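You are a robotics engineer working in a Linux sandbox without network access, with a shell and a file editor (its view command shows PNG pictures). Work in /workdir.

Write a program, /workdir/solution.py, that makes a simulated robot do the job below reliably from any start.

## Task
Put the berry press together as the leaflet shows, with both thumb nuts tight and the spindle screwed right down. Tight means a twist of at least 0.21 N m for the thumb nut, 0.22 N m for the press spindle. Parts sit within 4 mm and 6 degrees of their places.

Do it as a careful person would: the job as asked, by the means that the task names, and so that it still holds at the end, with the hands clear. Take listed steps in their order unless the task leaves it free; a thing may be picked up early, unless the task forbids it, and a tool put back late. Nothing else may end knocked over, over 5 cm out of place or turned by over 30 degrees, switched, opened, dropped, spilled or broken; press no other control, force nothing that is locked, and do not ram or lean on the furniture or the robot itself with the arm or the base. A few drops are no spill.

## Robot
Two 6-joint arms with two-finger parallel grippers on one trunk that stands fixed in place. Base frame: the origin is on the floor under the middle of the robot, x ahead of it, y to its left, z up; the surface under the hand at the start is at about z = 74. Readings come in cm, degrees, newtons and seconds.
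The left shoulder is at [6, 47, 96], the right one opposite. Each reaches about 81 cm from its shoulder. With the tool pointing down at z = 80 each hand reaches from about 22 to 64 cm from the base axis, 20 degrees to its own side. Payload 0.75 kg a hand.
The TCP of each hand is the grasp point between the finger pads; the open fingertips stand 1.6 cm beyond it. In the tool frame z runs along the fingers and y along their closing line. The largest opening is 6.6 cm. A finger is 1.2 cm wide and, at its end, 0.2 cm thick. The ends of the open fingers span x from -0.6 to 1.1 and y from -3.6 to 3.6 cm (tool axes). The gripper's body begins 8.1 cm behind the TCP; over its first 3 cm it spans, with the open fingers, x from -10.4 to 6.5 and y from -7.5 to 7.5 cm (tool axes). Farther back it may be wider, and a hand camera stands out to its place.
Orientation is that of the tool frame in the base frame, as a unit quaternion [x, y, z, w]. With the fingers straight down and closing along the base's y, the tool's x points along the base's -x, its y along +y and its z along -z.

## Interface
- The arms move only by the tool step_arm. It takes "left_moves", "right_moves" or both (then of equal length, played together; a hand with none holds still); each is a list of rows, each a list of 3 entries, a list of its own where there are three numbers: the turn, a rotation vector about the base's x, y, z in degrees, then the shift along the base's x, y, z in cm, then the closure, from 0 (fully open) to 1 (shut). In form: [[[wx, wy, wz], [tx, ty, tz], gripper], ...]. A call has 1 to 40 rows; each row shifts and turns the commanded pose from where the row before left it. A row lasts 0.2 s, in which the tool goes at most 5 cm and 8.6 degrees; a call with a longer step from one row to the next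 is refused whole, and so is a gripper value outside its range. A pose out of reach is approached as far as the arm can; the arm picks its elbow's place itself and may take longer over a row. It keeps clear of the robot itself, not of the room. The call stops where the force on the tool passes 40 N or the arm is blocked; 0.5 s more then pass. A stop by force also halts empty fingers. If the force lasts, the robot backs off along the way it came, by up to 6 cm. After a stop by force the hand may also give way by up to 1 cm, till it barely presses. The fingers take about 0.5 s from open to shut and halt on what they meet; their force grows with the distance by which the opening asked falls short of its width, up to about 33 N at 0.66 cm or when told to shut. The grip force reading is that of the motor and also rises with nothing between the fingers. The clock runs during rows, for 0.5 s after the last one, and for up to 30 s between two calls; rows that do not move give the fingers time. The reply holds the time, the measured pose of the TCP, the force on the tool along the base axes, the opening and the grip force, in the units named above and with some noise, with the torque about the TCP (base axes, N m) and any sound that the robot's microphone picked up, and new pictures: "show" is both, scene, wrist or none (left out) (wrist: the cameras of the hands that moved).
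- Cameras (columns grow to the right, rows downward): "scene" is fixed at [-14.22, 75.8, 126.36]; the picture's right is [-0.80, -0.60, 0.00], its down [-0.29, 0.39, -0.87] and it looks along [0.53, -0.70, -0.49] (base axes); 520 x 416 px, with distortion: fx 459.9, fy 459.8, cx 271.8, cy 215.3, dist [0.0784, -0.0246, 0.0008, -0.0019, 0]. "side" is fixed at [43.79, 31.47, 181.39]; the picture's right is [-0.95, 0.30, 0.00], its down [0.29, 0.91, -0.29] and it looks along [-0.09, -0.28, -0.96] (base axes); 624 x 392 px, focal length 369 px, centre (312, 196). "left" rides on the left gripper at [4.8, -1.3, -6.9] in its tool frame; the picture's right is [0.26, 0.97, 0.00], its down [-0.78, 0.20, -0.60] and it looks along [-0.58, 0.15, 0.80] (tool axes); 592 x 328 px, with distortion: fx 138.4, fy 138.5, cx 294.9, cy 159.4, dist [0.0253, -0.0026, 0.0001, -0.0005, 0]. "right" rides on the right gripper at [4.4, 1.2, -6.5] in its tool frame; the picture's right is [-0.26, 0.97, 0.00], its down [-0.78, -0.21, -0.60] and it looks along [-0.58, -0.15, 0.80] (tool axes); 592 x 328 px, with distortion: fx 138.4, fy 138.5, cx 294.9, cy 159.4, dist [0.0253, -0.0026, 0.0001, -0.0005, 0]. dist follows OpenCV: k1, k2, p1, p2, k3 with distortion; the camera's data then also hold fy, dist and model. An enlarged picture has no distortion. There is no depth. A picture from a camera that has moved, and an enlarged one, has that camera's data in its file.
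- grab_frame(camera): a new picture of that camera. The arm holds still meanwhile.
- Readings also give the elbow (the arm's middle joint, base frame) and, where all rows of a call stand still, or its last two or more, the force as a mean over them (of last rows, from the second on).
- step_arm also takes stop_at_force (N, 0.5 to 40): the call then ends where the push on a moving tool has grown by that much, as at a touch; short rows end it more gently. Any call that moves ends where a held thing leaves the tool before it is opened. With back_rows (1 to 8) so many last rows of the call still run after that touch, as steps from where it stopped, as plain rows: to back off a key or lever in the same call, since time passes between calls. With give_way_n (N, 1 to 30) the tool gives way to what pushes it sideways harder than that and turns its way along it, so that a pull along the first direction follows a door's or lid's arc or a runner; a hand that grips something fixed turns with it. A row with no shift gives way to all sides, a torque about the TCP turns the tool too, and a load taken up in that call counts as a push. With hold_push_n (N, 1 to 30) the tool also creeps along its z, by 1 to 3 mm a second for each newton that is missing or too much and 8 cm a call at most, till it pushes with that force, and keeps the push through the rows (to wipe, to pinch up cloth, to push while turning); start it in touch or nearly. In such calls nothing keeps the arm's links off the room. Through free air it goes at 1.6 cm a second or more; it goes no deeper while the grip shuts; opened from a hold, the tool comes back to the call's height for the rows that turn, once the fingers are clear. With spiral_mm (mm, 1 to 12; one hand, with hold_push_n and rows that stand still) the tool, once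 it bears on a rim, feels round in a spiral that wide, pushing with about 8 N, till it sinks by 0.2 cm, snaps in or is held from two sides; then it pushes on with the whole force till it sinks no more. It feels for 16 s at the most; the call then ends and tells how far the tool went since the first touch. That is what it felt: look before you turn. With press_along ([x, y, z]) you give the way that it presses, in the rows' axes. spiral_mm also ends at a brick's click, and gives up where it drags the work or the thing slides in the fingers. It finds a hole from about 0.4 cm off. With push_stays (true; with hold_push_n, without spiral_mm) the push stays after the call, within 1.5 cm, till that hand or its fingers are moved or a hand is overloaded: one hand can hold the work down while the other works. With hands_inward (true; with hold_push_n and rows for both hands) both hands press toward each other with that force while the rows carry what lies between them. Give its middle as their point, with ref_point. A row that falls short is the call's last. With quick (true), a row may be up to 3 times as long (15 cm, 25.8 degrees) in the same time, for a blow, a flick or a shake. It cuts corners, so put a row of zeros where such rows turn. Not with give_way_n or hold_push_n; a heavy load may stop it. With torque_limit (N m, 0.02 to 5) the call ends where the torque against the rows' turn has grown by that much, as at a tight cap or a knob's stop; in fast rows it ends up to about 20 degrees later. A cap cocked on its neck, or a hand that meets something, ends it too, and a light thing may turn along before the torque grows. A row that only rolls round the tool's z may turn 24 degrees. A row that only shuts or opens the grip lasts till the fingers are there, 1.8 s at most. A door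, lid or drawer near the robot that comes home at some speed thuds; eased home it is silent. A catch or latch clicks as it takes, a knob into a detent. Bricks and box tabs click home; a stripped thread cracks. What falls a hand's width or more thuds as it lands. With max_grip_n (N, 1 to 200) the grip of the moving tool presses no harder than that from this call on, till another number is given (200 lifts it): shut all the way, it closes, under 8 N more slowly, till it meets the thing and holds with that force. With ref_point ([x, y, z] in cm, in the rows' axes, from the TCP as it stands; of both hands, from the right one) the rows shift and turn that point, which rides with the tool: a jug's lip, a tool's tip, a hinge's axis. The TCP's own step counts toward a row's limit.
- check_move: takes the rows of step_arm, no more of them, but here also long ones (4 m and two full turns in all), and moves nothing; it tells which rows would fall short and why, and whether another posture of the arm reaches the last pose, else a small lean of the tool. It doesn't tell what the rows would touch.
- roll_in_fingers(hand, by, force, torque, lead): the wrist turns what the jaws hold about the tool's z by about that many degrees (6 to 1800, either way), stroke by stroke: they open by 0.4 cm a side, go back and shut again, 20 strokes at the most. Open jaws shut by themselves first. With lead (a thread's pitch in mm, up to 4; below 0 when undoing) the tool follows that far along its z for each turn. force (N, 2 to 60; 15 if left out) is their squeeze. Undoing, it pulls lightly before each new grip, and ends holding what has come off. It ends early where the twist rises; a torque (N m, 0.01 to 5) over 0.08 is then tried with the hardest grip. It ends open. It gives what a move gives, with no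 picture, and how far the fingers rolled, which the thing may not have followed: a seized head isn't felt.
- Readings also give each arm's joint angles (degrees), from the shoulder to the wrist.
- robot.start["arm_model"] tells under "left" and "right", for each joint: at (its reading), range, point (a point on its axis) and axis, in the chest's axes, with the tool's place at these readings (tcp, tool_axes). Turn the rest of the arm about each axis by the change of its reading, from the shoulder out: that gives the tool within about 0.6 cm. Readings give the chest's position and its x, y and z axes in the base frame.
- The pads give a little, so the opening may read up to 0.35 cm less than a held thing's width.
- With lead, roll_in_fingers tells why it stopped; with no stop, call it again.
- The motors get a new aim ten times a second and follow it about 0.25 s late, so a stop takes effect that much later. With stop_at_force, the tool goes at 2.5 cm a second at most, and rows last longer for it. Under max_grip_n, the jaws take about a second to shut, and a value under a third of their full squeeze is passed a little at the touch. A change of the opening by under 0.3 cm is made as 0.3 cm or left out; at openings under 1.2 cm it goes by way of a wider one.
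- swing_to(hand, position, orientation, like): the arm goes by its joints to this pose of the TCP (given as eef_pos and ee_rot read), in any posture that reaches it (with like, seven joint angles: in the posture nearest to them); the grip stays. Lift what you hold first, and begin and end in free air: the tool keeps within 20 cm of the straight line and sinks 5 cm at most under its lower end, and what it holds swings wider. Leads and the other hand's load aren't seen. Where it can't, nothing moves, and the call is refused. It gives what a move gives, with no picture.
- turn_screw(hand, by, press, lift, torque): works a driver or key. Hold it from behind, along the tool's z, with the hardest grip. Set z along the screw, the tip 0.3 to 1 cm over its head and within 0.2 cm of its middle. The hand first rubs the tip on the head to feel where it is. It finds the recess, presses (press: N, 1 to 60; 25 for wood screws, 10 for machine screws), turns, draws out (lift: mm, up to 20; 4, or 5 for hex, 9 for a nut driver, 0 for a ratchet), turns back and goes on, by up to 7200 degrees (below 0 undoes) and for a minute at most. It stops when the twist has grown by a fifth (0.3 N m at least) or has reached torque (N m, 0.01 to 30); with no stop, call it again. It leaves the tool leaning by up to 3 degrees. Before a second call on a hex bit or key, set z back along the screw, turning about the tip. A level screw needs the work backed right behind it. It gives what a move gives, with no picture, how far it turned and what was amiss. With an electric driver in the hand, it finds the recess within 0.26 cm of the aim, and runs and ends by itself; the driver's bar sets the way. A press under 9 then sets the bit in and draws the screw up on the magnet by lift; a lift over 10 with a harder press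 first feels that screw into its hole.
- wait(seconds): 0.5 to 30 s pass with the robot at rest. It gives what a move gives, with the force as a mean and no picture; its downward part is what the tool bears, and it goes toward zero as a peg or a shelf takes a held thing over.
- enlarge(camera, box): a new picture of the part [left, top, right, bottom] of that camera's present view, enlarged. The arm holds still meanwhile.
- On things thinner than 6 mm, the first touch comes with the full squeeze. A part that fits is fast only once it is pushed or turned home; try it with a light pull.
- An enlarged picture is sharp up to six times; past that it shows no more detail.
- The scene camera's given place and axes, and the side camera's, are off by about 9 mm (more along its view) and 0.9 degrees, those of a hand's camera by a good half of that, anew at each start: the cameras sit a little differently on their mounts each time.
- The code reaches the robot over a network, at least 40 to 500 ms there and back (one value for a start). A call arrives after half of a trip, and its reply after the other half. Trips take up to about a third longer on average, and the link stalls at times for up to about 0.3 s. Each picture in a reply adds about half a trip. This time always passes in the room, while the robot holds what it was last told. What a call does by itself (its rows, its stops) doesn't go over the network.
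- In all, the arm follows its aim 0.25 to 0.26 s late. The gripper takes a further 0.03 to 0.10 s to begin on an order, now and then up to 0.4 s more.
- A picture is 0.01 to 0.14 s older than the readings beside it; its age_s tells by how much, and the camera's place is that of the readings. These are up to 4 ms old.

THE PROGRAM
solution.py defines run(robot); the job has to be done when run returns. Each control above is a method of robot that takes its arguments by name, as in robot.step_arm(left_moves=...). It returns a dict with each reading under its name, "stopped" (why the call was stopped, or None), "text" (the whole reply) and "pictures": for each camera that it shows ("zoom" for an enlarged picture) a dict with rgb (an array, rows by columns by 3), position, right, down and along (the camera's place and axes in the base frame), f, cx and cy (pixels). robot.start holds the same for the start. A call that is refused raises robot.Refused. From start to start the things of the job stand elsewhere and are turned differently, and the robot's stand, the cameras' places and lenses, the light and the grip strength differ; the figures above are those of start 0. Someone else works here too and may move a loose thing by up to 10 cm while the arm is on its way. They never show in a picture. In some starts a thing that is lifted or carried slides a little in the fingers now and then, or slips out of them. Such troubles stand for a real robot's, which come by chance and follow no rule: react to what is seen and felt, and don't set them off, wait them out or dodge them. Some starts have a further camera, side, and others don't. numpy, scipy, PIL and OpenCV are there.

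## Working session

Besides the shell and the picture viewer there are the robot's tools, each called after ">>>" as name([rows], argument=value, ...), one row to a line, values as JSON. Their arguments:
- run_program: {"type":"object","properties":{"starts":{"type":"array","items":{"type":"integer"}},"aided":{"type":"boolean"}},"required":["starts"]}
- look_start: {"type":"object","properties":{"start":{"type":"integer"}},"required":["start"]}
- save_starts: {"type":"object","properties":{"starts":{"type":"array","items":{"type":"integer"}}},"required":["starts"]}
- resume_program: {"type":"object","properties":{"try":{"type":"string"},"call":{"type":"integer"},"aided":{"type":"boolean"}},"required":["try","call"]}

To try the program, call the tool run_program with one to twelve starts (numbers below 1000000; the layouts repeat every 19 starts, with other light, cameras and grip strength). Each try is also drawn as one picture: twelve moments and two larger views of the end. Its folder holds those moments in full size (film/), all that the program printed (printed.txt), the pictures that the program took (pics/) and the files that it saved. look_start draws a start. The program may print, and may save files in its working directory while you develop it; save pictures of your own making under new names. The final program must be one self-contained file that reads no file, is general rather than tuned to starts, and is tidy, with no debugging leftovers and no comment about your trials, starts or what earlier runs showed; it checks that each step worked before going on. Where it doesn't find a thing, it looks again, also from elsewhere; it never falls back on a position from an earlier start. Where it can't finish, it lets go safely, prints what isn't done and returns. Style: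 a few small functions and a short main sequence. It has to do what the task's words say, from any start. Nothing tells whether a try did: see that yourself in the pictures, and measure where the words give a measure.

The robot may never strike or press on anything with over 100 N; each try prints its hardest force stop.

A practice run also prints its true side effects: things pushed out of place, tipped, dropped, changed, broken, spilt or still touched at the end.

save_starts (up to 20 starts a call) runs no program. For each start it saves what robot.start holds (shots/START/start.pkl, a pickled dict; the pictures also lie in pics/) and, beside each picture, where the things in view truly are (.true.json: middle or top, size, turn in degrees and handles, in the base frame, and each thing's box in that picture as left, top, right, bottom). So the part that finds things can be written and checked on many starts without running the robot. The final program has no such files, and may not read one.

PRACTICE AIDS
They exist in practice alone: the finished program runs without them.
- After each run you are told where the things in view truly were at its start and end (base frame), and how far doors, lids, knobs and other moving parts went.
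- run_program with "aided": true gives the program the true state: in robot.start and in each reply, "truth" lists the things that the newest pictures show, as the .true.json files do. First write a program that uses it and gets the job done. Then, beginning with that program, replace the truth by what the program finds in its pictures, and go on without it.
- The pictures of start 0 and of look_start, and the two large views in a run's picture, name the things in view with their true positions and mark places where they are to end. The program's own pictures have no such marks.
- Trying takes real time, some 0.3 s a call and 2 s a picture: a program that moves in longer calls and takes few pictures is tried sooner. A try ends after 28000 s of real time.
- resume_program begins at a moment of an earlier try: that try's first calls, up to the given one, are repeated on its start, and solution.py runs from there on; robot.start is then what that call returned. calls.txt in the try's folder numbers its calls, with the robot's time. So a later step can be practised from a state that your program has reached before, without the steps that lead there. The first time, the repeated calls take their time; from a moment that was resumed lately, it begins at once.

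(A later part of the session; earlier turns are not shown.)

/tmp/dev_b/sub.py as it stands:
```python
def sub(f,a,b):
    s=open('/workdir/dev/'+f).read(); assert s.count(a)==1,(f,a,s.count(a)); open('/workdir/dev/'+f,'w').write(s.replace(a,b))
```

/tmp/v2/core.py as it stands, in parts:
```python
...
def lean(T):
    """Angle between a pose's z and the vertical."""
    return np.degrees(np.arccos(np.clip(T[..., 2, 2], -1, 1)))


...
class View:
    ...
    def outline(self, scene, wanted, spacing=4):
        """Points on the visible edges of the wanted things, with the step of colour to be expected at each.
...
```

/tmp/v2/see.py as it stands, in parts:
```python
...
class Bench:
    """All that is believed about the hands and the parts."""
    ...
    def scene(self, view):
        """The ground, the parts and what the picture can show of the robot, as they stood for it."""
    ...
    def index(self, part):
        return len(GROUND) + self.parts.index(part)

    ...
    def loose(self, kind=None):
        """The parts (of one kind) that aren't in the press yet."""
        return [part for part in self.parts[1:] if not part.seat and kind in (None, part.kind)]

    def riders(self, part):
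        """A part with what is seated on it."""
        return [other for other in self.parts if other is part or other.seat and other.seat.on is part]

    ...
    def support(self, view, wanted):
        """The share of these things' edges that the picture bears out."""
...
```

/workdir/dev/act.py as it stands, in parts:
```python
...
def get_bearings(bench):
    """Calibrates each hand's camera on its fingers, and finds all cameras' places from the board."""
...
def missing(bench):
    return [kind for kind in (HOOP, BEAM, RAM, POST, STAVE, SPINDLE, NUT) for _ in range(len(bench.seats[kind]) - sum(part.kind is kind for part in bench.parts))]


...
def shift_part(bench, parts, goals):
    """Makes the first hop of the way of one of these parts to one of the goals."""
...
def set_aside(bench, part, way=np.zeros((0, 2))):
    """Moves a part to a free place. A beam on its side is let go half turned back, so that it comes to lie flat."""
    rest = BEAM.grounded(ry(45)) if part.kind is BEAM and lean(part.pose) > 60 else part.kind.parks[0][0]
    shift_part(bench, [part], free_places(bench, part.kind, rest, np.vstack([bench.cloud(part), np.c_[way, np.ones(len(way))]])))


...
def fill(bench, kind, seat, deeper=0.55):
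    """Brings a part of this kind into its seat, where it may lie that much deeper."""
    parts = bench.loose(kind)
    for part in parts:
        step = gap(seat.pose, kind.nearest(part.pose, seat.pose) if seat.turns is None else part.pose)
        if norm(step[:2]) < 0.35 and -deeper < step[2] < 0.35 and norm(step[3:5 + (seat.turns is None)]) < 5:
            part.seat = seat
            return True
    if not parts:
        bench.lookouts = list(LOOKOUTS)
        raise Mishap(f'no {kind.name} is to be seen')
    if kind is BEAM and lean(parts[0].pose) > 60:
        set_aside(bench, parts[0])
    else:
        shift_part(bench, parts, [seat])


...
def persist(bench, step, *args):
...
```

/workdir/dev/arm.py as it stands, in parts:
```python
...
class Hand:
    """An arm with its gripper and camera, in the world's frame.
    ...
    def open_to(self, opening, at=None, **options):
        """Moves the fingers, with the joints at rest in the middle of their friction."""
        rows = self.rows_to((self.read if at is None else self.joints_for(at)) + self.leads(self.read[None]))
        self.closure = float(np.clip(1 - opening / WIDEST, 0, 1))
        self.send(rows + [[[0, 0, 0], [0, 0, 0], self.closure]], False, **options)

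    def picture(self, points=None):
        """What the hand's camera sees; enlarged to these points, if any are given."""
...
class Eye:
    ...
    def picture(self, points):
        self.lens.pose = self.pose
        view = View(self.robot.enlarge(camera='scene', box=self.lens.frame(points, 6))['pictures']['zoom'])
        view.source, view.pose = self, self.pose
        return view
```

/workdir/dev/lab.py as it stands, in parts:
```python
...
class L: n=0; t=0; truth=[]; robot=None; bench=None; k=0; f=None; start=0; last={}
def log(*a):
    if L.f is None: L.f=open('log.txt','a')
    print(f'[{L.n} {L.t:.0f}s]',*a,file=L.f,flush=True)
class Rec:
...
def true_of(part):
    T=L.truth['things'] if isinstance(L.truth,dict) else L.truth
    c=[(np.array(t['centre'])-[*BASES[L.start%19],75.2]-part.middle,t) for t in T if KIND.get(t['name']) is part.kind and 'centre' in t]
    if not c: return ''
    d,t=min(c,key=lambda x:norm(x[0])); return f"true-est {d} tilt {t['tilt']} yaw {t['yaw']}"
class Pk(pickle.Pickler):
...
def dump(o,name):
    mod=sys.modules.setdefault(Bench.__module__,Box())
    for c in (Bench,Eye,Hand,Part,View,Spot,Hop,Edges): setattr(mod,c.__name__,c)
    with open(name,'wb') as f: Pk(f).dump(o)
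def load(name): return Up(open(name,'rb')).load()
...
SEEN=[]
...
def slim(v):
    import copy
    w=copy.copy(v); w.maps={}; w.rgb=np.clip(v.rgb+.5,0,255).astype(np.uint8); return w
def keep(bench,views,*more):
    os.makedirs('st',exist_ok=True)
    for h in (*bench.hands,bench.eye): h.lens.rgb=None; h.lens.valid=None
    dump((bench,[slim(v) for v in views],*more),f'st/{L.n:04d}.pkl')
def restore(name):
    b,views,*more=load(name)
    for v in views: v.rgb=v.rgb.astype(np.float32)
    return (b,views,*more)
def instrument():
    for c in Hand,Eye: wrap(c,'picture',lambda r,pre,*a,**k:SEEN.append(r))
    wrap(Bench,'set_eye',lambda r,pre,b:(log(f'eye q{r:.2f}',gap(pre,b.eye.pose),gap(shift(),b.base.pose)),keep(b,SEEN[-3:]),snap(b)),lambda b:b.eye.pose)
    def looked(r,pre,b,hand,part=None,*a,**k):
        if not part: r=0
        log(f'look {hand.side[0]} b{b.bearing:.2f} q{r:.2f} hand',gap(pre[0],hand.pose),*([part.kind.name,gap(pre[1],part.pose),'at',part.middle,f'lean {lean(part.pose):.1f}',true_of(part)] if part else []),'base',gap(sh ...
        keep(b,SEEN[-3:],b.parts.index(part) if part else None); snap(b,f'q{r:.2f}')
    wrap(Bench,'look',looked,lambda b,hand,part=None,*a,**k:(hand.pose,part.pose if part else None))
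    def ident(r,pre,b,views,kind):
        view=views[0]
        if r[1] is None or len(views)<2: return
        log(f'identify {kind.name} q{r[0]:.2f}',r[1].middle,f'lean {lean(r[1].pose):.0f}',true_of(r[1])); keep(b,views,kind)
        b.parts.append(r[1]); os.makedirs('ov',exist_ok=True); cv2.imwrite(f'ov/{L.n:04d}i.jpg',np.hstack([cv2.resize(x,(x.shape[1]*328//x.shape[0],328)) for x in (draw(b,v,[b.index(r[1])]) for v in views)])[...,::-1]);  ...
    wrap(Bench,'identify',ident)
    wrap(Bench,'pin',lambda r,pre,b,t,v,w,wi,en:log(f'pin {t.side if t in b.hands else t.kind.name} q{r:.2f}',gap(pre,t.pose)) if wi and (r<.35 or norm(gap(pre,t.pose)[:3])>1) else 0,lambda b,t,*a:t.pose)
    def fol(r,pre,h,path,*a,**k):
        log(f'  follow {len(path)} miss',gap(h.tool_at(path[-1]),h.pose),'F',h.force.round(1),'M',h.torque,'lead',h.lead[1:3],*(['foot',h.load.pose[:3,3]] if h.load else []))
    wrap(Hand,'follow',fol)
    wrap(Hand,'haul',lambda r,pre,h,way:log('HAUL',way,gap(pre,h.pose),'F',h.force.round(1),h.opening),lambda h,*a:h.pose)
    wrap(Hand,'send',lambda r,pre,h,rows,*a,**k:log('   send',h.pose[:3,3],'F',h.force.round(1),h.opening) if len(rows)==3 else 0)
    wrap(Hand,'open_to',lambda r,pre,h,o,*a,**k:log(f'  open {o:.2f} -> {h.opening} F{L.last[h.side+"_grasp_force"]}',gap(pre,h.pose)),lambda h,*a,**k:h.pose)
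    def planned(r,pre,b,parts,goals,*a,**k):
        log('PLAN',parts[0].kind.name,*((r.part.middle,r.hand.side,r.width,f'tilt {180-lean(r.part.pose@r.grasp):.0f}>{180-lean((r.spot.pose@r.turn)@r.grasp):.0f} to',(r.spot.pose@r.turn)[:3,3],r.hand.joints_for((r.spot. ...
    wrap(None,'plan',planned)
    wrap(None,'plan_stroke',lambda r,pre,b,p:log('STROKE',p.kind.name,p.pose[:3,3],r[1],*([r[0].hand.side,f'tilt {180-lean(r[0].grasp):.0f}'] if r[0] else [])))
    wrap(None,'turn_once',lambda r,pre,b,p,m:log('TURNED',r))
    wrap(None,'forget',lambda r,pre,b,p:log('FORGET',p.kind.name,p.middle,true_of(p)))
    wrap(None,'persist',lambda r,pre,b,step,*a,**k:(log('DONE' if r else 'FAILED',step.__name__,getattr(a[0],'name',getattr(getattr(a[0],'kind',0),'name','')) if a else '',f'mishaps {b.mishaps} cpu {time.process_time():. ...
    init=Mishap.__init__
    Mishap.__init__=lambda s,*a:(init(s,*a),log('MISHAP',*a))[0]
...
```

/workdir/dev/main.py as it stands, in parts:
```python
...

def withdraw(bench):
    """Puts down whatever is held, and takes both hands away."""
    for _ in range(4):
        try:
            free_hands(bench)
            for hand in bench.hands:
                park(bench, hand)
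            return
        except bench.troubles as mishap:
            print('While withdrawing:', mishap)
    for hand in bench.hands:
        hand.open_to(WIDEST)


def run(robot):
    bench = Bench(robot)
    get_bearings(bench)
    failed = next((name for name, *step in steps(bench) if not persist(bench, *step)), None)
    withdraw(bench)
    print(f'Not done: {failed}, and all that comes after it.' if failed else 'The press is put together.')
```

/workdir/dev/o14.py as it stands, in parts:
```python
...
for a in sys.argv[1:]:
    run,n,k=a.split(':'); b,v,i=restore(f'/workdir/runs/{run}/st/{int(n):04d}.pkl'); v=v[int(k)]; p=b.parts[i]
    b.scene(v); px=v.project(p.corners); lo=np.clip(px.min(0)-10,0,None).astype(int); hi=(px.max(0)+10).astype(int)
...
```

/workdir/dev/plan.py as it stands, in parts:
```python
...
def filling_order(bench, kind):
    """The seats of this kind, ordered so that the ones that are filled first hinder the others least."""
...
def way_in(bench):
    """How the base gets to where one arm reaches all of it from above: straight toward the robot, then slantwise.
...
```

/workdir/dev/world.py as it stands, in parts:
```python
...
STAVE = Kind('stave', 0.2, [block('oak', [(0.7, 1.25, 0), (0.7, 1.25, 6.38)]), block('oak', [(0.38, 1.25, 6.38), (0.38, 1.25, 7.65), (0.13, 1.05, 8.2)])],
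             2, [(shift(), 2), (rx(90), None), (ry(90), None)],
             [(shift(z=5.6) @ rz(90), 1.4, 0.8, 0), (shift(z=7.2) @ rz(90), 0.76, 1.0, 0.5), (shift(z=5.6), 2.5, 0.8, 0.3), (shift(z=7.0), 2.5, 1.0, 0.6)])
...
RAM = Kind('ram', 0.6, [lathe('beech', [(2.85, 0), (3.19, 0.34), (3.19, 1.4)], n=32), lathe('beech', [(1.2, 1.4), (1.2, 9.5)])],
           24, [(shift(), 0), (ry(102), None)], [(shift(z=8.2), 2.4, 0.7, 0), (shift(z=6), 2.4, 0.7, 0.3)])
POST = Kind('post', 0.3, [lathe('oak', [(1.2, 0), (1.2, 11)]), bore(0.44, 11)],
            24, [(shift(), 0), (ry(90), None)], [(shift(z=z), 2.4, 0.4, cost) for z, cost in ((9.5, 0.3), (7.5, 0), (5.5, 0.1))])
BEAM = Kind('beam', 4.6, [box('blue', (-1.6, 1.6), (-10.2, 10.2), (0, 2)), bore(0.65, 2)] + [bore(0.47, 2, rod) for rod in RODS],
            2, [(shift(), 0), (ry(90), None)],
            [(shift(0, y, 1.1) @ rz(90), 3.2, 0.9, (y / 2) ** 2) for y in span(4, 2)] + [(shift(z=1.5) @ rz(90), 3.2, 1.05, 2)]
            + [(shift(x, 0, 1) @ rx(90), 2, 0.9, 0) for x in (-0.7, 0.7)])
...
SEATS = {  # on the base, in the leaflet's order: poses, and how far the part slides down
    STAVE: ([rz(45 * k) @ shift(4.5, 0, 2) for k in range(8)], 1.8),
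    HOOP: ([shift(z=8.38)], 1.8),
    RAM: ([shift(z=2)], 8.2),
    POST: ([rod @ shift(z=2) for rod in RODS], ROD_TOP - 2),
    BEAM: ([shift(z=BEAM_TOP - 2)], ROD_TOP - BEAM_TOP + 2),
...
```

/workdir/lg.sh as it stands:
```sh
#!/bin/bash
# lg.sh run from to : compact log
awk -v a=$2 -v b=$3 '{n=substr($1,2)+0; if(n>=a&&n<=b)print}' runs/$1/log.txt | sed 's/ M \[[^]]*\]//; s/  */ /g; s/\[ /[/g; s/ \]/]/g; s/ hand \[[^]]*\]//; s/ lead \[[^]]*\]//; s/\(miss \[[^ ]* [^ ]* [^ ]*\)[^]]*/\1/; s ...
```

```bash
cd /workdir
./lg.sh 037_start54 1120 1200 | grep -v send | cut -c1-170 | sed 's/true-est/te/; s/ base .*//' | head -48; grep -hE "slipped|left the tool|has slid" runs/03[3-7]*/log.txt | cut -c1-100 | sed 's/\[.*s\]//' | sort | uniq -c
```

```text
[1121] f 4 miss [.06 -.08 .22] F [1.9 .8 -5.3]
[1121] TURNED 3.557531152180676
[1121] DONE tighten nut mishaps 0 cpu 276 rss 453
[1121] CHECKPOINT
[1121] PLAN spindle [13.18 -30.53 .13] right 2.2 tilt 6>15 to [-18. 10. 1.1] [67. 55. 70. -13. 63. -48.]
[1124] f 46 miss [-.26 -.12 -.36] F [1.4 -.2 3.2]
[1127] look r b.47 q.84 spindle [-.32 -.04 .15 .46 .78 -1.59] at [12.94 -30.62 .28] lean 100.0 te [.26 .22 -.08] tilt 99 yaw 153.0
[1128] f 1 miss [.3 .09 .13] F [-9.8 -.2 1.]
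[1129] f 1 miss [-.12 .07 -.11] F [5.4 .6 -1.3]
[1130] f 5 miss [-.05 -.06 .02] F [-6.4 -.5 3.5]
[1132] f 3 miss [.11 -.04 -.03] F [4.8 .1 -6.9] foot [11.48 -33.73 2.85]
[1134] f 44 miss [-. . -.07] F [.5 .9 2.5] foot [-18.01 9.99 5.01]
[1137] look r b.56 q.75 spindle [-.28 .01 .1 .2 -2.63 -.6] at [-16.57 6.95 5.2] lean 88.4 te [.07 .05 -.] tilt 89 yaw 29.0
[1138] f 3 miss [-.01 .04 .05] F [-3.7 -7.8 2.2] foot [-18. 10.05 2.27]
[1141] look r b.51 q.76 spindle [-.06 .09 -.03 -.12 -.11 .02] at [-16.32 7.11 2.23] lean 90.1 te [.02 -.01 -.03] tilt 91 yaw 30.0
[1142] f 2 miss [-.1 -.03 -.1] F [-3.5 -7. 1.5] foot [-18.09 9.98 1.46]
[1143] f 2 miss [-.07 . .41] F [-4.8 -8.7 9.3] foot [-18.07 10.01 1.13]
[1144] f 2 miss [-.05 .02 .59] F [-6.4 -11.9 12.4] foot [-18.05 10.02 1.12]
[1147] look r b.58 q.79 spindle [-.04 .09 -.07 -.67 -.11 -.16] at [-16.34 7.08 1.07] lean 89.5 te [.04 .02 .03] tilt 90 yaw 30.0
[1149] f 5 miss [.2 .15 .21] F [.8 1.2 -6.1]
[1152] look r b.60 q.77 spindle [.01 .16 -.05 -3.02 4.32 .09] at [-16.23 7.13 1.08] lean 89.5 te [.03 .07 .02] tilt 90 yaw 30.0
[1152] PLAN spindle [-16.23 7.13 1.08] right 2.2 tilt 9>82 to [-.32 .15 13.6] [65. 55. 74. -81. 87. -53.]
[1153] f 8 miss [-.16 -.15 .01] F [6. 9.9 -3.6]
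[1156] look r b.55 q.79 spindle [-. -. -.01 -.03 .1 .] at [-16.23 7.13 1.07] lean 89.6 te [.03 .07 .03] tilt 90 yaw 30.0
[1157] f 2 miss [-.01 -.09 -.27] F [-1.5 -1.9 2.7]
[1158] f 5 miss [.1 -.11 .04] F [.8 .9 3.5]
[1160] f 3 miss [.01 .26 -.06] F [.5 1. -7.5] foot [-17.9 10.47 2.99]
[1161] STOPPED stopped in row 6 (right hand): the held thing left the tool; the commanded pose is now the measured one
[1162] MISHAP the spindle slipped out of the fingers
[1162] FORGET spindle [-16.1 7.56 15.22] te [-.4 2.64 -14.12] tilt 90 yaw 21.0
[1164] f 5 miss [.16 .34 .52] F [.9 1.7 -5.2]
[1165] f 7 miss [-.03 -.15 -.24] F [6.1 10.1 .]
[1166] look r b.63 q.00
[1170] identify spindle q.67 [-16.54 10.13 1.08] lean 90 te [.04 .07 .02] tilt 90 yaw 21.0
[1170] PLAN spindle [-16.54 10.13 1.08] right 2.2 tilt 7>82 to [-.33 .16 13.6] [65. 55. 74. -81. 87. -53.]
[1171] f 10 miss [.11 -.18 -.21] F [1.4 1.1 3.5]
[1174] look r b.58 q.77 spindle [-. .02 . -.07 -.01 -.1] at [-16.54 10.14 1.09] lean 89.5 te [.04 .06 .01] tilt 90 yaw 21.0
[1175] f 1 miss [.01 .01 -.01] F [4.2 7. -4.8]
[1176] f 5 miss [.13 .08 .19] F [-3. -5.7 3.2]
[1178] f 3 miss [-.1 .16 .06] F [.6 1.2 -7.4] foot [-17.77 13.63 3.13]
[1179] f 25 miss [-.23 -.14 -.32] F [-.6 -.4 2.] foot [-.62 -.01 18.67]
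[1182] look r b.63 q.48 spindle [.02 .42 -.02 3.75 .62 .39] at [-.5 .21 22.14] lean 3.8 te [-. -.01 -.04] tilt 3 yaw 61.0
[1183] f 2 miss [.05 .21 -.06] F [-3.1 -8.5 1.4] foot [-.25 .4 16.04]
[1184] f 1 miss [-. .13 .02] F [-1.1 -2.8 -.4] foot [-.32 .27 16.12]
[1187] look r b.59 q.52 spindle [.01 -.03 .01 -.47 -.16 -.37] at [-.31 .28 19.63] lean .6 te [.01 .02 -.03] tilt 2 yaw 61.0
[1188] f 2 miss [-.05 -.06 -.01] F [-.4 1. 1.9] foot [-.35 .08 15.44]
[1189] f 3 miss [.04 .06 .06] F [-4.5 -8. 2.] foot [-.28 .19 14.66]
[1190] f 2 miss [-.02 .04 -.07] F [-.6 -.5 2.4] foot [-.33 .17 13.79]
      2  MISHAP the beam has slid in the fingers
      1  MISHAP the nut has slid in the fingers
      4  MISHAP the nut slipped out of the fingers
      2  MISHAP the post has slid in the fingers
      1  MISHAP the spindle slipped out of the fingers
      4  MISHAP the stave has slid in the fingers
      1  STOPPED stopped in row 10 (right hand): the held thing left the tool; the commanded pos
      1  STOPPED stopped in row 14 (right hand): the held thing left the tool; the commanded pose
      1  STOPPED stopped in row 18 (right hand): the held thing left the tool; the commanded pos
      1  STOPPED stopped in row 22 (right hand): the held thing left the tool; the commanded pos
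      1  STOPPED stopped in row 6 (right hand): the held thing left the tool; the commanded pose
```

```bash
cd /workdir/dev; python - <<'P'
from sub import sub
sub('lab.py',"lambda r,pre,*a,**k:SEEN.append(r))","lambda r,pre,*a,**k:([v.maps.clear() for v in SEEN[:-2]],SEEN.append(r)))")
P
cat > o33.py <<'P'
from o23 import *
for a in sys.argv[1:]:
    run,n=a.split(':'); b,v,i=restore(f'/workdir/runs/{run}/st/{int(n):04d}.pkl')
    for w in v[0],v[-1]:
        out=[]
        for k in SEATS:
            idx=[b.index(p) for p in b.parts if p.kind is k]; out.append(f"{k.name} {b.support(w,idx):.2f}({len(w.outline(b.scene(w),idx,3).point)})")
        print(a,*out)
P
python o33.py 037_start52:1290 037_start52:1328 037_start50:1251 037_start55:1298 037_start55:1308 037_start55:1359
```

```text
037_start52:1290 stave 0.37(190) hoop 0.77(262) ram 0.31(67) post 0.48(89) beam 0.77(248) nut 0.82(65) spindle 0.00(0)
037_start52:1290 stave 0.63(197) hoop 0.59(287) ram 0.42(26) post 0.82(94) beam 0.56(135) nut 0.85(123) spindle 0.52(76)
037_start52:1328 stave 0.39(186) hoop 0.87(210) ram 0.27(63) post 0.53(53) beam 0.75(178) nut 0.00(0) spindle 0.00(0)
037_start52:1328 stave 0.53(187) hoop 0.61(304) ram 0.36(30) post 0.84(97) beam 0.67(140) nut 0.88(142) spindle 0.56(88)
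037_start50:1251 stave 0.40(266) hoop 0.83(224) ram 0.21(84) post 0.19(35) beam 0.72(301) nut 0.86(68) spindle 0.00(0)
037_start50:1251 stave 0.57(225) hoop 0.70(184) ram 0.45(46) post 0.68(101) beam 0.63(146) nut 0.80(81) spindle 0.65(96)
037_start55:1298 stave 0.29(108) hoop 0.84(150) ram 0.09(10) post 0.66(21) beam 0.50(152) nut 0.64(113) spindle 0.62(69)
037_start55:1298 stave 0.60(137) hoop 0.82(216) ram 0.63(89) post 0.82(54) beam 0.82(334) nut 0.87(257) spindle 0.63(261)
037_start55:1308 stave 0.23(99) hoop 0.19(135) ram 0.00(11) post 0.48(13) beam 0.61(159) nut 0.59(104) spindle 0.57(68)
037_start55:1308 stave 0.16(135) hoop 0.06(227) ram 0.25(89) post 0.49(63) beam 0.79(329) nut 0.84(258) spindle 0.62(267)
037_start55:1359 stave 0.14(111) hoop 0.16(132) ram 0.21(11) post 0.55(14) beam 0.56(157) nut 0.62(118) spindle 0.57(67)
037_start55:1359 stave 0.16(133) hoop 0.10(230) ram 0.32(90) post 0.80(63) beam 0.82(330) nut 0.84(252) spindle 0.61(257)
```

```bash
cd /workdir/dev; python - <<'P'
from sub import sub
sub('act.py','''    if kind is BEAM and lean(parts[0].pose) > 60:
        set_aside(bench, parts[0])
    else:
        shift_part(bench, parts, [seat])
''','''    fallen = [part for part in parts if lean(part.pose) > 60]
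    if kind is BEAM and fallen:
        set_aside(bench, parts[0])
    else:
        shift_part(bench, fallen[:1] if kind is STAVE and fallen and bench.mishaps < 4 else parts, [seat])
''')
sub('main.py','''def run(robot):''','''def out_of_place(bench):
    """The names of the fitted parts that the fixed camera no longer shows in their seats."""
    press = bench.riders(bench.base)
    view = bench.eye.picture(np.vstack([part.corners for part in press]))
    groups = {kind.name: [bench.index(part) for part in press if part.kind is kind] for kind in SEATS}
    return [name for name, group in groups.items()
            if group and len(view.outline(bench.scene(view), group).point) > 30 and bench.support(view, group) < 0.2]


def run(robot):''')
sub('main.py','''    print(f'Not done: {failed}, and all that comes after it.' if failed else 'The press is put together.')''',
'''    undone = [f'{failed} and all that comes after it'] * bool(failed) + [f'a {name} is out of its place' for name in out_of_place(bench)]
    print('Not done: ' + '; '.join(undone) + '.' if undone else 'The press is put together.')''')
sub('e8.py','    withdraw(bench)\n','    withdraw(bench); print(out_of_place(bench))\n')
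sub('lab.py',"    dump((bench,[slim(v) for v in views],*more),f'st/{L.n:04d}.pkl')","    dump((bench,[slim(v) for v in views],*more),f'st/{L.n:04d}.pkl'); pickle.dump(L.truth,open(f'st/{L.n:04d}.truth','wb'))")
P
cat > e11.py <<'P'
UNTIL=None
DROP={}
_follow=Hand.follow
def _dropping(self,path,free=True,**o):
    if self.load and 'f' in DROP and len(path)>8 and free:
        cut=max(1,int(DROP.pop('f')*len(path)))
        _follow(self,path[:cut]); log('DROPPING',self.load.kind.name,self.load.middle)
        self.open_to(self.hop.width+1.2); self.open_to(0)
        path=path[cut-1:cut]
    return _follow(self,path,free,**o)
Hand.follow=_dropping
@guarded
def run(robot):
    bench=Bench(Rec(robot)); get_bearings(bench); R=np.random.default_rng(L.start); out=[]
    persist(bench,make_room)
    for stop in way_in(bench)[0]: persist(bench,slide_base,stop,1.2)
    order=filling_order(bench,STAVE)
    for kind,seat,f in [(STAVE,order[0],R.uniform(.1,.5)),(STAVE,order[1],R.uniform(.5,1)),(POST,filling_order(bench,POST)[0],R.uniform(.1,.9)),(RAM,bench.seats[RAM][0],R.uniform(.1,.6))]:
        DROP['f']=f; ok=persist(bench,fill,kind,seat); bench.lookouts=[]
        out.append(f"{kind.name} {ok} m{bench.mishaps} missing {len(missing(bench))} fallen {sum(lean(p.pose)>25 for p in bench.loose(kind))}")
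        if L.t>1300: break
    log('RESULT',out); print(out)
    withdraw(bench)
P
cd ..; ./build.sh core.py world.py arm.py plan.py see.py act.py main.py lab.py job.py e11.py && python solution.py && python -m pyflakes solution.py 2>/dev/null | grep -v -E "redefinition|imported but" | head; grep -c "" solution.py
```

```text
1920
```

```bash
cd /workdir; ls; wc -l dev/*.py | tail -70; free -m
```

```text
bm.sh
build.sh
dev
dev_bak_0100
dev_bak_0330
dev_bak_0600
dev_bak_0945
full.sh
lg.sh
lm.sh
m.sh
pics
rs.sh
runs
shots
solution.py
start0
    34 dev/e9.py
     6 dev/er.py
    33 dev/geo.py
     9 dev/job.py
    22 dev/kin.py
    28 dev/kin2.py
   119 dev/lab.py
     6 dev/lab2.py
    17 dev/ld.py
    48 dev/main.py
    12 dev/mock.py
     9 dev/o10.py
    20 dev/o11.py
    12 dev/o12.py
     3 dev/o13.py
    10 dev/o14.py
     4 dev/o15.py
    11 dev/o16.py
    17 dev/o17.py
     8 dev/o18.py
    29 dev/o19.py
     6 dev/o20.py
    10 dev/o21.py
     8 dev/o22.py
    40 dev/o23.py
     4 dev/o24.py
     8 dev/o25.py
    19 dev/o26.py
    11 dev/o27.py
    17 dev/o28.py
     9 dev/o29.py
     9 dev/o30.py
    11 dev/o31.py
    18 dev/o32.py
     8 dev/o33.py
     9 dev/o4.py
    19 dev/o5.py
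    12 dev/o6.py
     6 dev/o7.py
    15 dev/o8.py
    28 dev/o9.py
    13 dev/offl.py
    52 dev/offl2.py
    11 dev/offl3.py
    17 dev/offl4.py
    25 dev/offl5.py
     8 dev/offl6.py
    12 dev/offl7.py
    37 dev/offl8.py
   250 dev/plan.py
   357 dev/see.py
     2 dev/sub.py
    22 dev/t1.py
    16 dev/t10.py
    13 dev/t11.py
    20 dev/t12.py
    24 dev/t13.py
    11 dev/t14.py
    39 dev/t2.py
    46 dev/t3.py
    18 dev/t4.py
    36 dev/t5.py
    13 dev/t6.py
    37 dev/t7.py
    13 dev/t8.py
    34 dev/t9.py
    11 dev/t9b.py
   251 dev/vis.py
   226 dev/world.py
  3508 total
               total        used        free      shared  buff/cache   available
Mem:            3984         380        3466          13         384        3604
Swap:              0           0           0
```

```bash
cd /workdir; cat dev/e11.py; cat dev/lab.py; cat dev/main.py; cat full.sh rs.sh build.sh
```

```text
UNTIL=None
DROP={}
_follow=Hand.follow
def _dropping(self,path,free=True,**o):
    if self.load and 'f' in DROP and len(path)>8 and free:
        cut=max(1,int(DROP.pop('f')*len(path)))
        _follow(self,path[:cut]); log('DROPPING',self.load.kind.name,self.load.middle)
        self.open_to(self.hop.width+1.2); self.open_to(0)
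        path=path[cut-1:cut]
    return _follow(self,path,free,**o)
Hand.follow=_dropping
@guarded
def run(robot):
    bench=Bench(Rec(robot)); get_bearings(bench); R=np.random.default_rng(L.start); out=[]
    persist(bench,make_room)
    for stop in way_in(bench)[0]: persist(bench,slide_base,stop,1.2)
    order=filling_order(bench,STAVE)
    for kind,seat,f in [(STAVE,order[0],R.uniform(.1,.5)),(STAVE,order[1],R.uniform(.5,1)),(POST,filling_order(bench,POST)[0],R.uniform(.1,.9)),(RAM,bench.seats[RAM][0],R.uniform(.1,.6))]:
        DROP['f']=f; ok=persist(bench,fill,kind,seat); bench.lookouts=[]
        out.append(f"{kind.name} {ok} m{bench.mishaps} missing {len(missing(bench))} fallen {sum(lean(p.pose)>25 for p in bench.loose(kind))}")
        if L.t>1300: break
    log('RESULT',out); print(out)
    withdraw(bench)
from main import *
import pickle,time,os,sys,functools,traceback
np.set_printoptions(precision=2,suppress=True,linewidth=220)
KINDS={k.name:k for k in [*SEATS,BASE]}; KIND={'oak stave':STAVE,'basket hoop':HOOP,'press ram':RAM,'hollow post':POST,'press beam':BEAM,'thumb nut':NUT,'press spindle':SPINDLE}
BASES={0:(45,7),7:(45,7),10:(45,7),1:(45,2),11:(45,2),2:(50,-8),3:(40,-8),15:(40,-8),4:(40,2),5:(40,2),8:(40,2),6:(55,-3),9:(45,-13),16:(45,-13),12:(45,-3),13:(45,-3),14:(55,2),17:(55,2),18:(45,-8)}
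class L: n=0; t=0; truth=[]; robot=None; bench=None; k=0; f=None; start=0; last={}
def log(*a):
    if L.f is None: L.f=open('log.txt','a')
    print(f'[{L.n} {L.t:.0f}s]',*a,file=L.f,flush=True)
class Rec:
    def __init__(s,robot):
        s.r=robot; s.start=robot.start; s.Refused=robot.Refused; L.robot=s; L.truth=robot.start.get('truth',[])
        L.start=int(os.getcwd().split('start')[-1])
    def __getattr__(s,n):
        f=getattr(s.r,n)
        def g(**k):
            r=f(**k); L.n+=1; L.t=r.get('t',L.t); L.truth=r.get('truth') or L.truth
            if 't' in r: L.last=r
            if r.get('stopped'): log('STOPPED',r['stopped'])
            for line in r.get('text','').split('\n'):
                if 'sound' in line.lower() or 'heard' in line.lower(): log('SOUND',line)
            return r
        return g
def true_of(part):
    T=L.truth['things'] if isinstance(L.truth,dict) else L.truth
    c=[(np.array(t['centre'])-[*BASES[L.start%19],75.2]-part.middle,t) for t in T if KIND.get(t['name']) is part.kind and 'centre' in t]
    if not c: return ''
    d,t=min(c,key=lambda x:norm(x[0])); return f"true-est {d} tilt {t['tilt']} yaw {t['yaw']}"
class Pk(pickle.Pickler):
    def persistent_id(s,o):
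        if isinstance(o,Kind): return ('kind',o.name)
        if o is L.robot and o is not None: return ('robot',)
        if isinstance(o,type) and issubclass(o,Exception): return ('exc',o is Mishap)
class Up(pickle.Unpickler):
    def persistent_load(s,p): return KINDS[p[1]] if p[0]=='kind' else (Mishap if p[1] or not L.robot else L.robot.Refused) if p[0]=='exc' else L.robot
    def find_class(s,m,n): return globals()[n] if n in globals() and not m.startswith(('numpy','scipy')) else super().find_class(m,n)
class Box: pass
def dump(o,name):
    mod=sys.modules.setdefault(Bench.__module__,Box())
    for c in (Bench,Eye,Hand,Part,View,Spot,Hop,Edges): setattr(mod,c.__name__,c)
    with open(name,'wb') as f: Pk(f).dump(o)
def load(name): return Up(open(name,'rb')).load()
def checkpoint(bench,*more): dump((L.n,bench,*more),f'ck{L.n}.pkl'); log('CHECKPOINT')
def draw(bench,view,wanted=None,s=1):
    sc=bench.scene(view); e=view.outline(sc,wanted if wanted is not None else range(1,len(GROUND)+len(bench.parts)+2),4)
    im=cv2.resize(np.clip(view.rgb,0,255).astype(np.uint8),None,fx=s,fy=s,interpolation=cv2.INTER_CUBIC)
    if len(e.point):
        _,miss,w=view.match(e,4)
        for p,m,ww in zip((view.project(e.point)+.5)*s-.5,miss,w):
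            cv2.circle(im,(int(round(p[0])),int(round(p[1]))),1 if s>1 or view.f[0]>200 else 0,(0,255,0) if abs(m)<max(1.2,view.f[0]/250) and ww>.3 else (255,0,0),-1)
    return im
def wrap(owner,name,after=None,before=None):
    f=globals()[name] if owner is None else getattr(owner,name)
    @functools.wraps(f)
    def g(*a,**k):
        pre=before(*a,**k) if before else None
        r=f(*a,**k)
        if after: after(r,pre,*a,**k)
        return r
    if owner is None: globals()[name]=g
    else: setattr(owner,name,g)
SEEN=[]
def snap(bench,tag=''):
    os.makedirs('ov',exist_ok=True)
    if SEEN:
        im=np.hstack([cv2.resize(x,(x.shape[1]*328//x.shape[0],328),interpolation=cv2.INTER_AREA) for x in (draw(bench,v) for v in SEEN[-3:])]); cv2.putText(im,f'{L.n} {tag}',(5,322),0,.5,(255,255,0),1)
        cv2.imwrite(f'ov/{L.n:04d}.jpg',im[...,::-1])
    SEEN.clear()
def slim(v):
    import copy
    w=copy.copy(v); w.maps={}; w.rgb=np.clip(v.rgb+.5,0,255).astype(np.uint8); return w
def keep(bench,views,*more):
    os.makedirs('st',exist_ok=True)
    for h in (*bench.hands,bench.eye): h.lens.rgb=None; h.lens.valid=None
    dump((bench,[slim(v) for v in views],*more),f'st/{L.n:04d}.pkl'); pickle.dump(L.truth,open(f'st/{L.n:04d}.truth','wb'))
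def restore(name):
    b,views,*more=load(name)
    for v in views: v.rgb=v.rgb.astype(np.float32)
    return (b,views,*more)
def instrument():
    for c in Hand,Eye: wrap(c,'picture',lambda r,pre,*a,**k:([v.maps.clear() for v in SEEN[:-2]],SEEN.append(r)))
    wrap(Bench,'set_eye',lambda r,pre,b:(log(f'eye q{r:.2f}',gap(pre,b.eye.pose),gap(shift(),b.base.pose)),keep(b,SEEN[-3:]),snap(b)),lambda b:b.eye.pose)
    def looked(r,pre,b,hand,part=None,*a,**k):
        if not part: r=0
        log(f'look {hand.side[0]} b{b.bearing:.2f} q{r:.2f} hand',gap(pre[0],hand.pose),*([part.kind.name,gap(pre[1],part.pose),'at',part.middle,f'lean {lean(part.pose):.1f}',true_of(part)] if part else []),'base',gap(shift(),b.base.pose)[[0,1,5]])
        keep(b,SEEN[-3:],b.parts.index(part) if part else None); snap(b,f'q{r:.2f}')
    wrap(Bench,'look',looked,lambda b,hand,part=None,*a,**k:(hand.pose,part.pose if part else None))
    def ident(r,pre,b,views,kind):
        view=views[0]
        if r[1] is None or len(views)<2: return
        log(f'identify {kind.name} q{r[0]:.2f}',r[1].middle,f'lean {lean(r[1].pose):.0f}',true_of(r[1])); keep(b,views,kind)
        b.parts.append(r[1]); os.makedirs('ov',exist_ok=True); cv2.imwrite(f'ov/{L.n:04d}i.jpg',np.hstack([cv2.resize(x,(x.shape[1]*328//x.shape[0],328)) for x in (draw(b,v,[b.index(r[1])]) for v in views)])[...,::-1]); b.parts.pop()
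    wrap(Bench,'identify',ident)
    wrap(Bench,'pin',lambda r,pre,b,t,v,w,wi,en:log(f'pin {t.side if t in b.hands else t.kind.name} q{r:.2f}',gap(pre,t.pose)) if wi and (r<.35 or norm(gap(pre,t.pose)[:3])>1) else 0,lambda b,t,*a:t.pose)
    def fol(r,pre,h,path,*a,**k):
        log(f'  follow {len(path)} miss',gap(h.tool_at(path[-1]),h.pose),'F',h.force.round(1),'M',h.torque,'lead',h.lead[1:3],*(['foot',h.load.pose[:3,3]] if h.load else []))
    wrap(Hand,'follow',fol)
    wrap(Hand,'haul',lambda r,pre,h,way:log('HAUL',way,gap(pre,h.pose),'F',h.force.round(1),h.opening),lambda h,*a:h.pose)
    wrap(Hand,'send',lambda r,pre,h,rows,*a,**k:log('   send',h.pose[:3,3],'F',h.force.round(1),h.opening) if len(rows)==3 else 0)
    wrap(Hand,'open_to',lambda r,pre,h,o,*a,**k:log(f'  open {o:.2f} -> {h.opening} F{L.last[h.side+"_grasp_force"]}',gap(pre,h.pose)),lambda h,*a,**k:h.pose)
    def planned(r,pre,b,parts,goals,*a,**k):
        log('PLAN',parts[0].kind.name,*((r.part.middle,r.hand.side,r.width,f'tilt {180-lean(r.part.pose@r.grasp):.0f}>{180-lean((r.spot.pose@r.turn)@r.grasp):.0f} to',(r.spot.pose@r.turn)[:3,3],r.hand.joints_for((r.spot.pose@r.turn)@r.grasp).round()) if r else ['NONE']))
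    wrap(None,'plan',planned)
    wrap(None,'plan_stroke',lambda r,pre,b,p:log('STROKE',p.kind.name,p.pose[:3,3],r[1],*([r[0].hand.side,f'tilt {180-lean(r[0].grasp):.0f}'] if r[0] else [])))
    wrap(None,'turn_once',lambda r,pre,b,p,m:log('TURNED',r))
    wrap(None,'forget',lambda r,pre,b,p:log('FORGET',p.kind.name,p.middle,true_of(p)))
    init=Mishap.__init__
    Mishap.__init__=lambda s,*a:(init(s,*a),log('MISHAP',*a))[0]
def resume(robot,path):
    Rec(robot); L.n,*r=load('/workdir/runs/'+path); return r
def guarded(f):
    @functools.wraps(f)
    def g(robot):
        instrument()
        try: f(robot)
        except SystemExit: pass
        except Exception: t=traceback.format_exc(); log(t); print('CRASH',t[-350:])
    return g
from act import *


# ------------------------------------------------------------------ the job

def steps(bench):
    """What is to be done, in the leaflet's order: each step's name, function and arguments."""
    yield 'clearing the way for the base', make_room
    for stop in way_in(bench)[0]:
        yield 'drawing the base within reach', slide_base, stop, 1.2
    for kind in SEATS:
        for seat in filling_order(bench, kind):
            yield f'fitting a {kind.name}', fill, kind, seat
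            if kind in THREADS:
                yield f'tightening a {kind.name}', tighten, kind, seat, []
    yield 'pushing the base back to its place', slide_base, np.zeros(2), 4.2


def withdraw(bench):
    """Puts down whatever is held, and takes both hands away."""
    for _ in range(4):
        try:
            free_hands(bench)
            for hand in bench.hands:
                park(bench, hand)
            return
        except bench.troubles as mishap:
            print('While withdrawing:', mishap)
    for hand in bench.hands:
        hand.open_to(WIDEST)


def out_of_place(bench):
    """The names of the fitted parts that the fixed camera no longer shows in their seats."""
    press = bench.riders(bench.base)
    view = bench.eye.picture(np.vstack([part.corners for part in press]))
    groups = {kind.name: [bench.index(part) for part in press if part.kind is kind] for kind in SEATS}
    return [name for name, group in groups.items()
            if group and len(view.outline(bench.scene(view), group).point) > 30 and bench.support(view, group) < 0.2]


def run(robot):
    bench = Bench(robot)
    get_bearings(bench)
    failed = next((name for name, *step in steps(bench) if not persist(bench, *step)), None)
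    withdraw(bench)
    undone = [f'{failed} and all that comes after it'] * bool(failed) + [f'a {name} is out of its place' for name in out_of_place(bench)]
    print('Not done: ' + '; '.join(undone) + '.' if undone else 'The press is put together.')
#!/bin/bash
cd /workdir; ./build.sh core.py world.py arm.py plan.py see.py act.py main.py lab.py job.py e8.py && python solution.py && echo built
#!/bin/bash
# rs.sh RUN N [until] : build a resuming solution
cat > /workdir/dev/er.py <<P
UNTIL='$3'
@guarded
def run(robot):
    bench,*_=resume(robot,'$1/ck$2.pkl')
    print('left:',job(bench,False))
    withdraw(bench)
P
cd /workdir; ./build.sh core.py world.py arm.py plan.py see.py act.py main.py lab.py job.py er.py && python solution.py
#!/bin/bash
# usage: build.sh file1 file2 ... -> solution.py
( echo "import os; os.environ['OMP_NUM_THREADS']=os.environ['OPENBLAS_NUM_THREADS']='1'"; for f in "$@"; do grep -v -E '^from (vis|kin2|geo|base0|core|world|arm|plan|see|act|lab|main) import' dev/$f; done ) > solution.py
```

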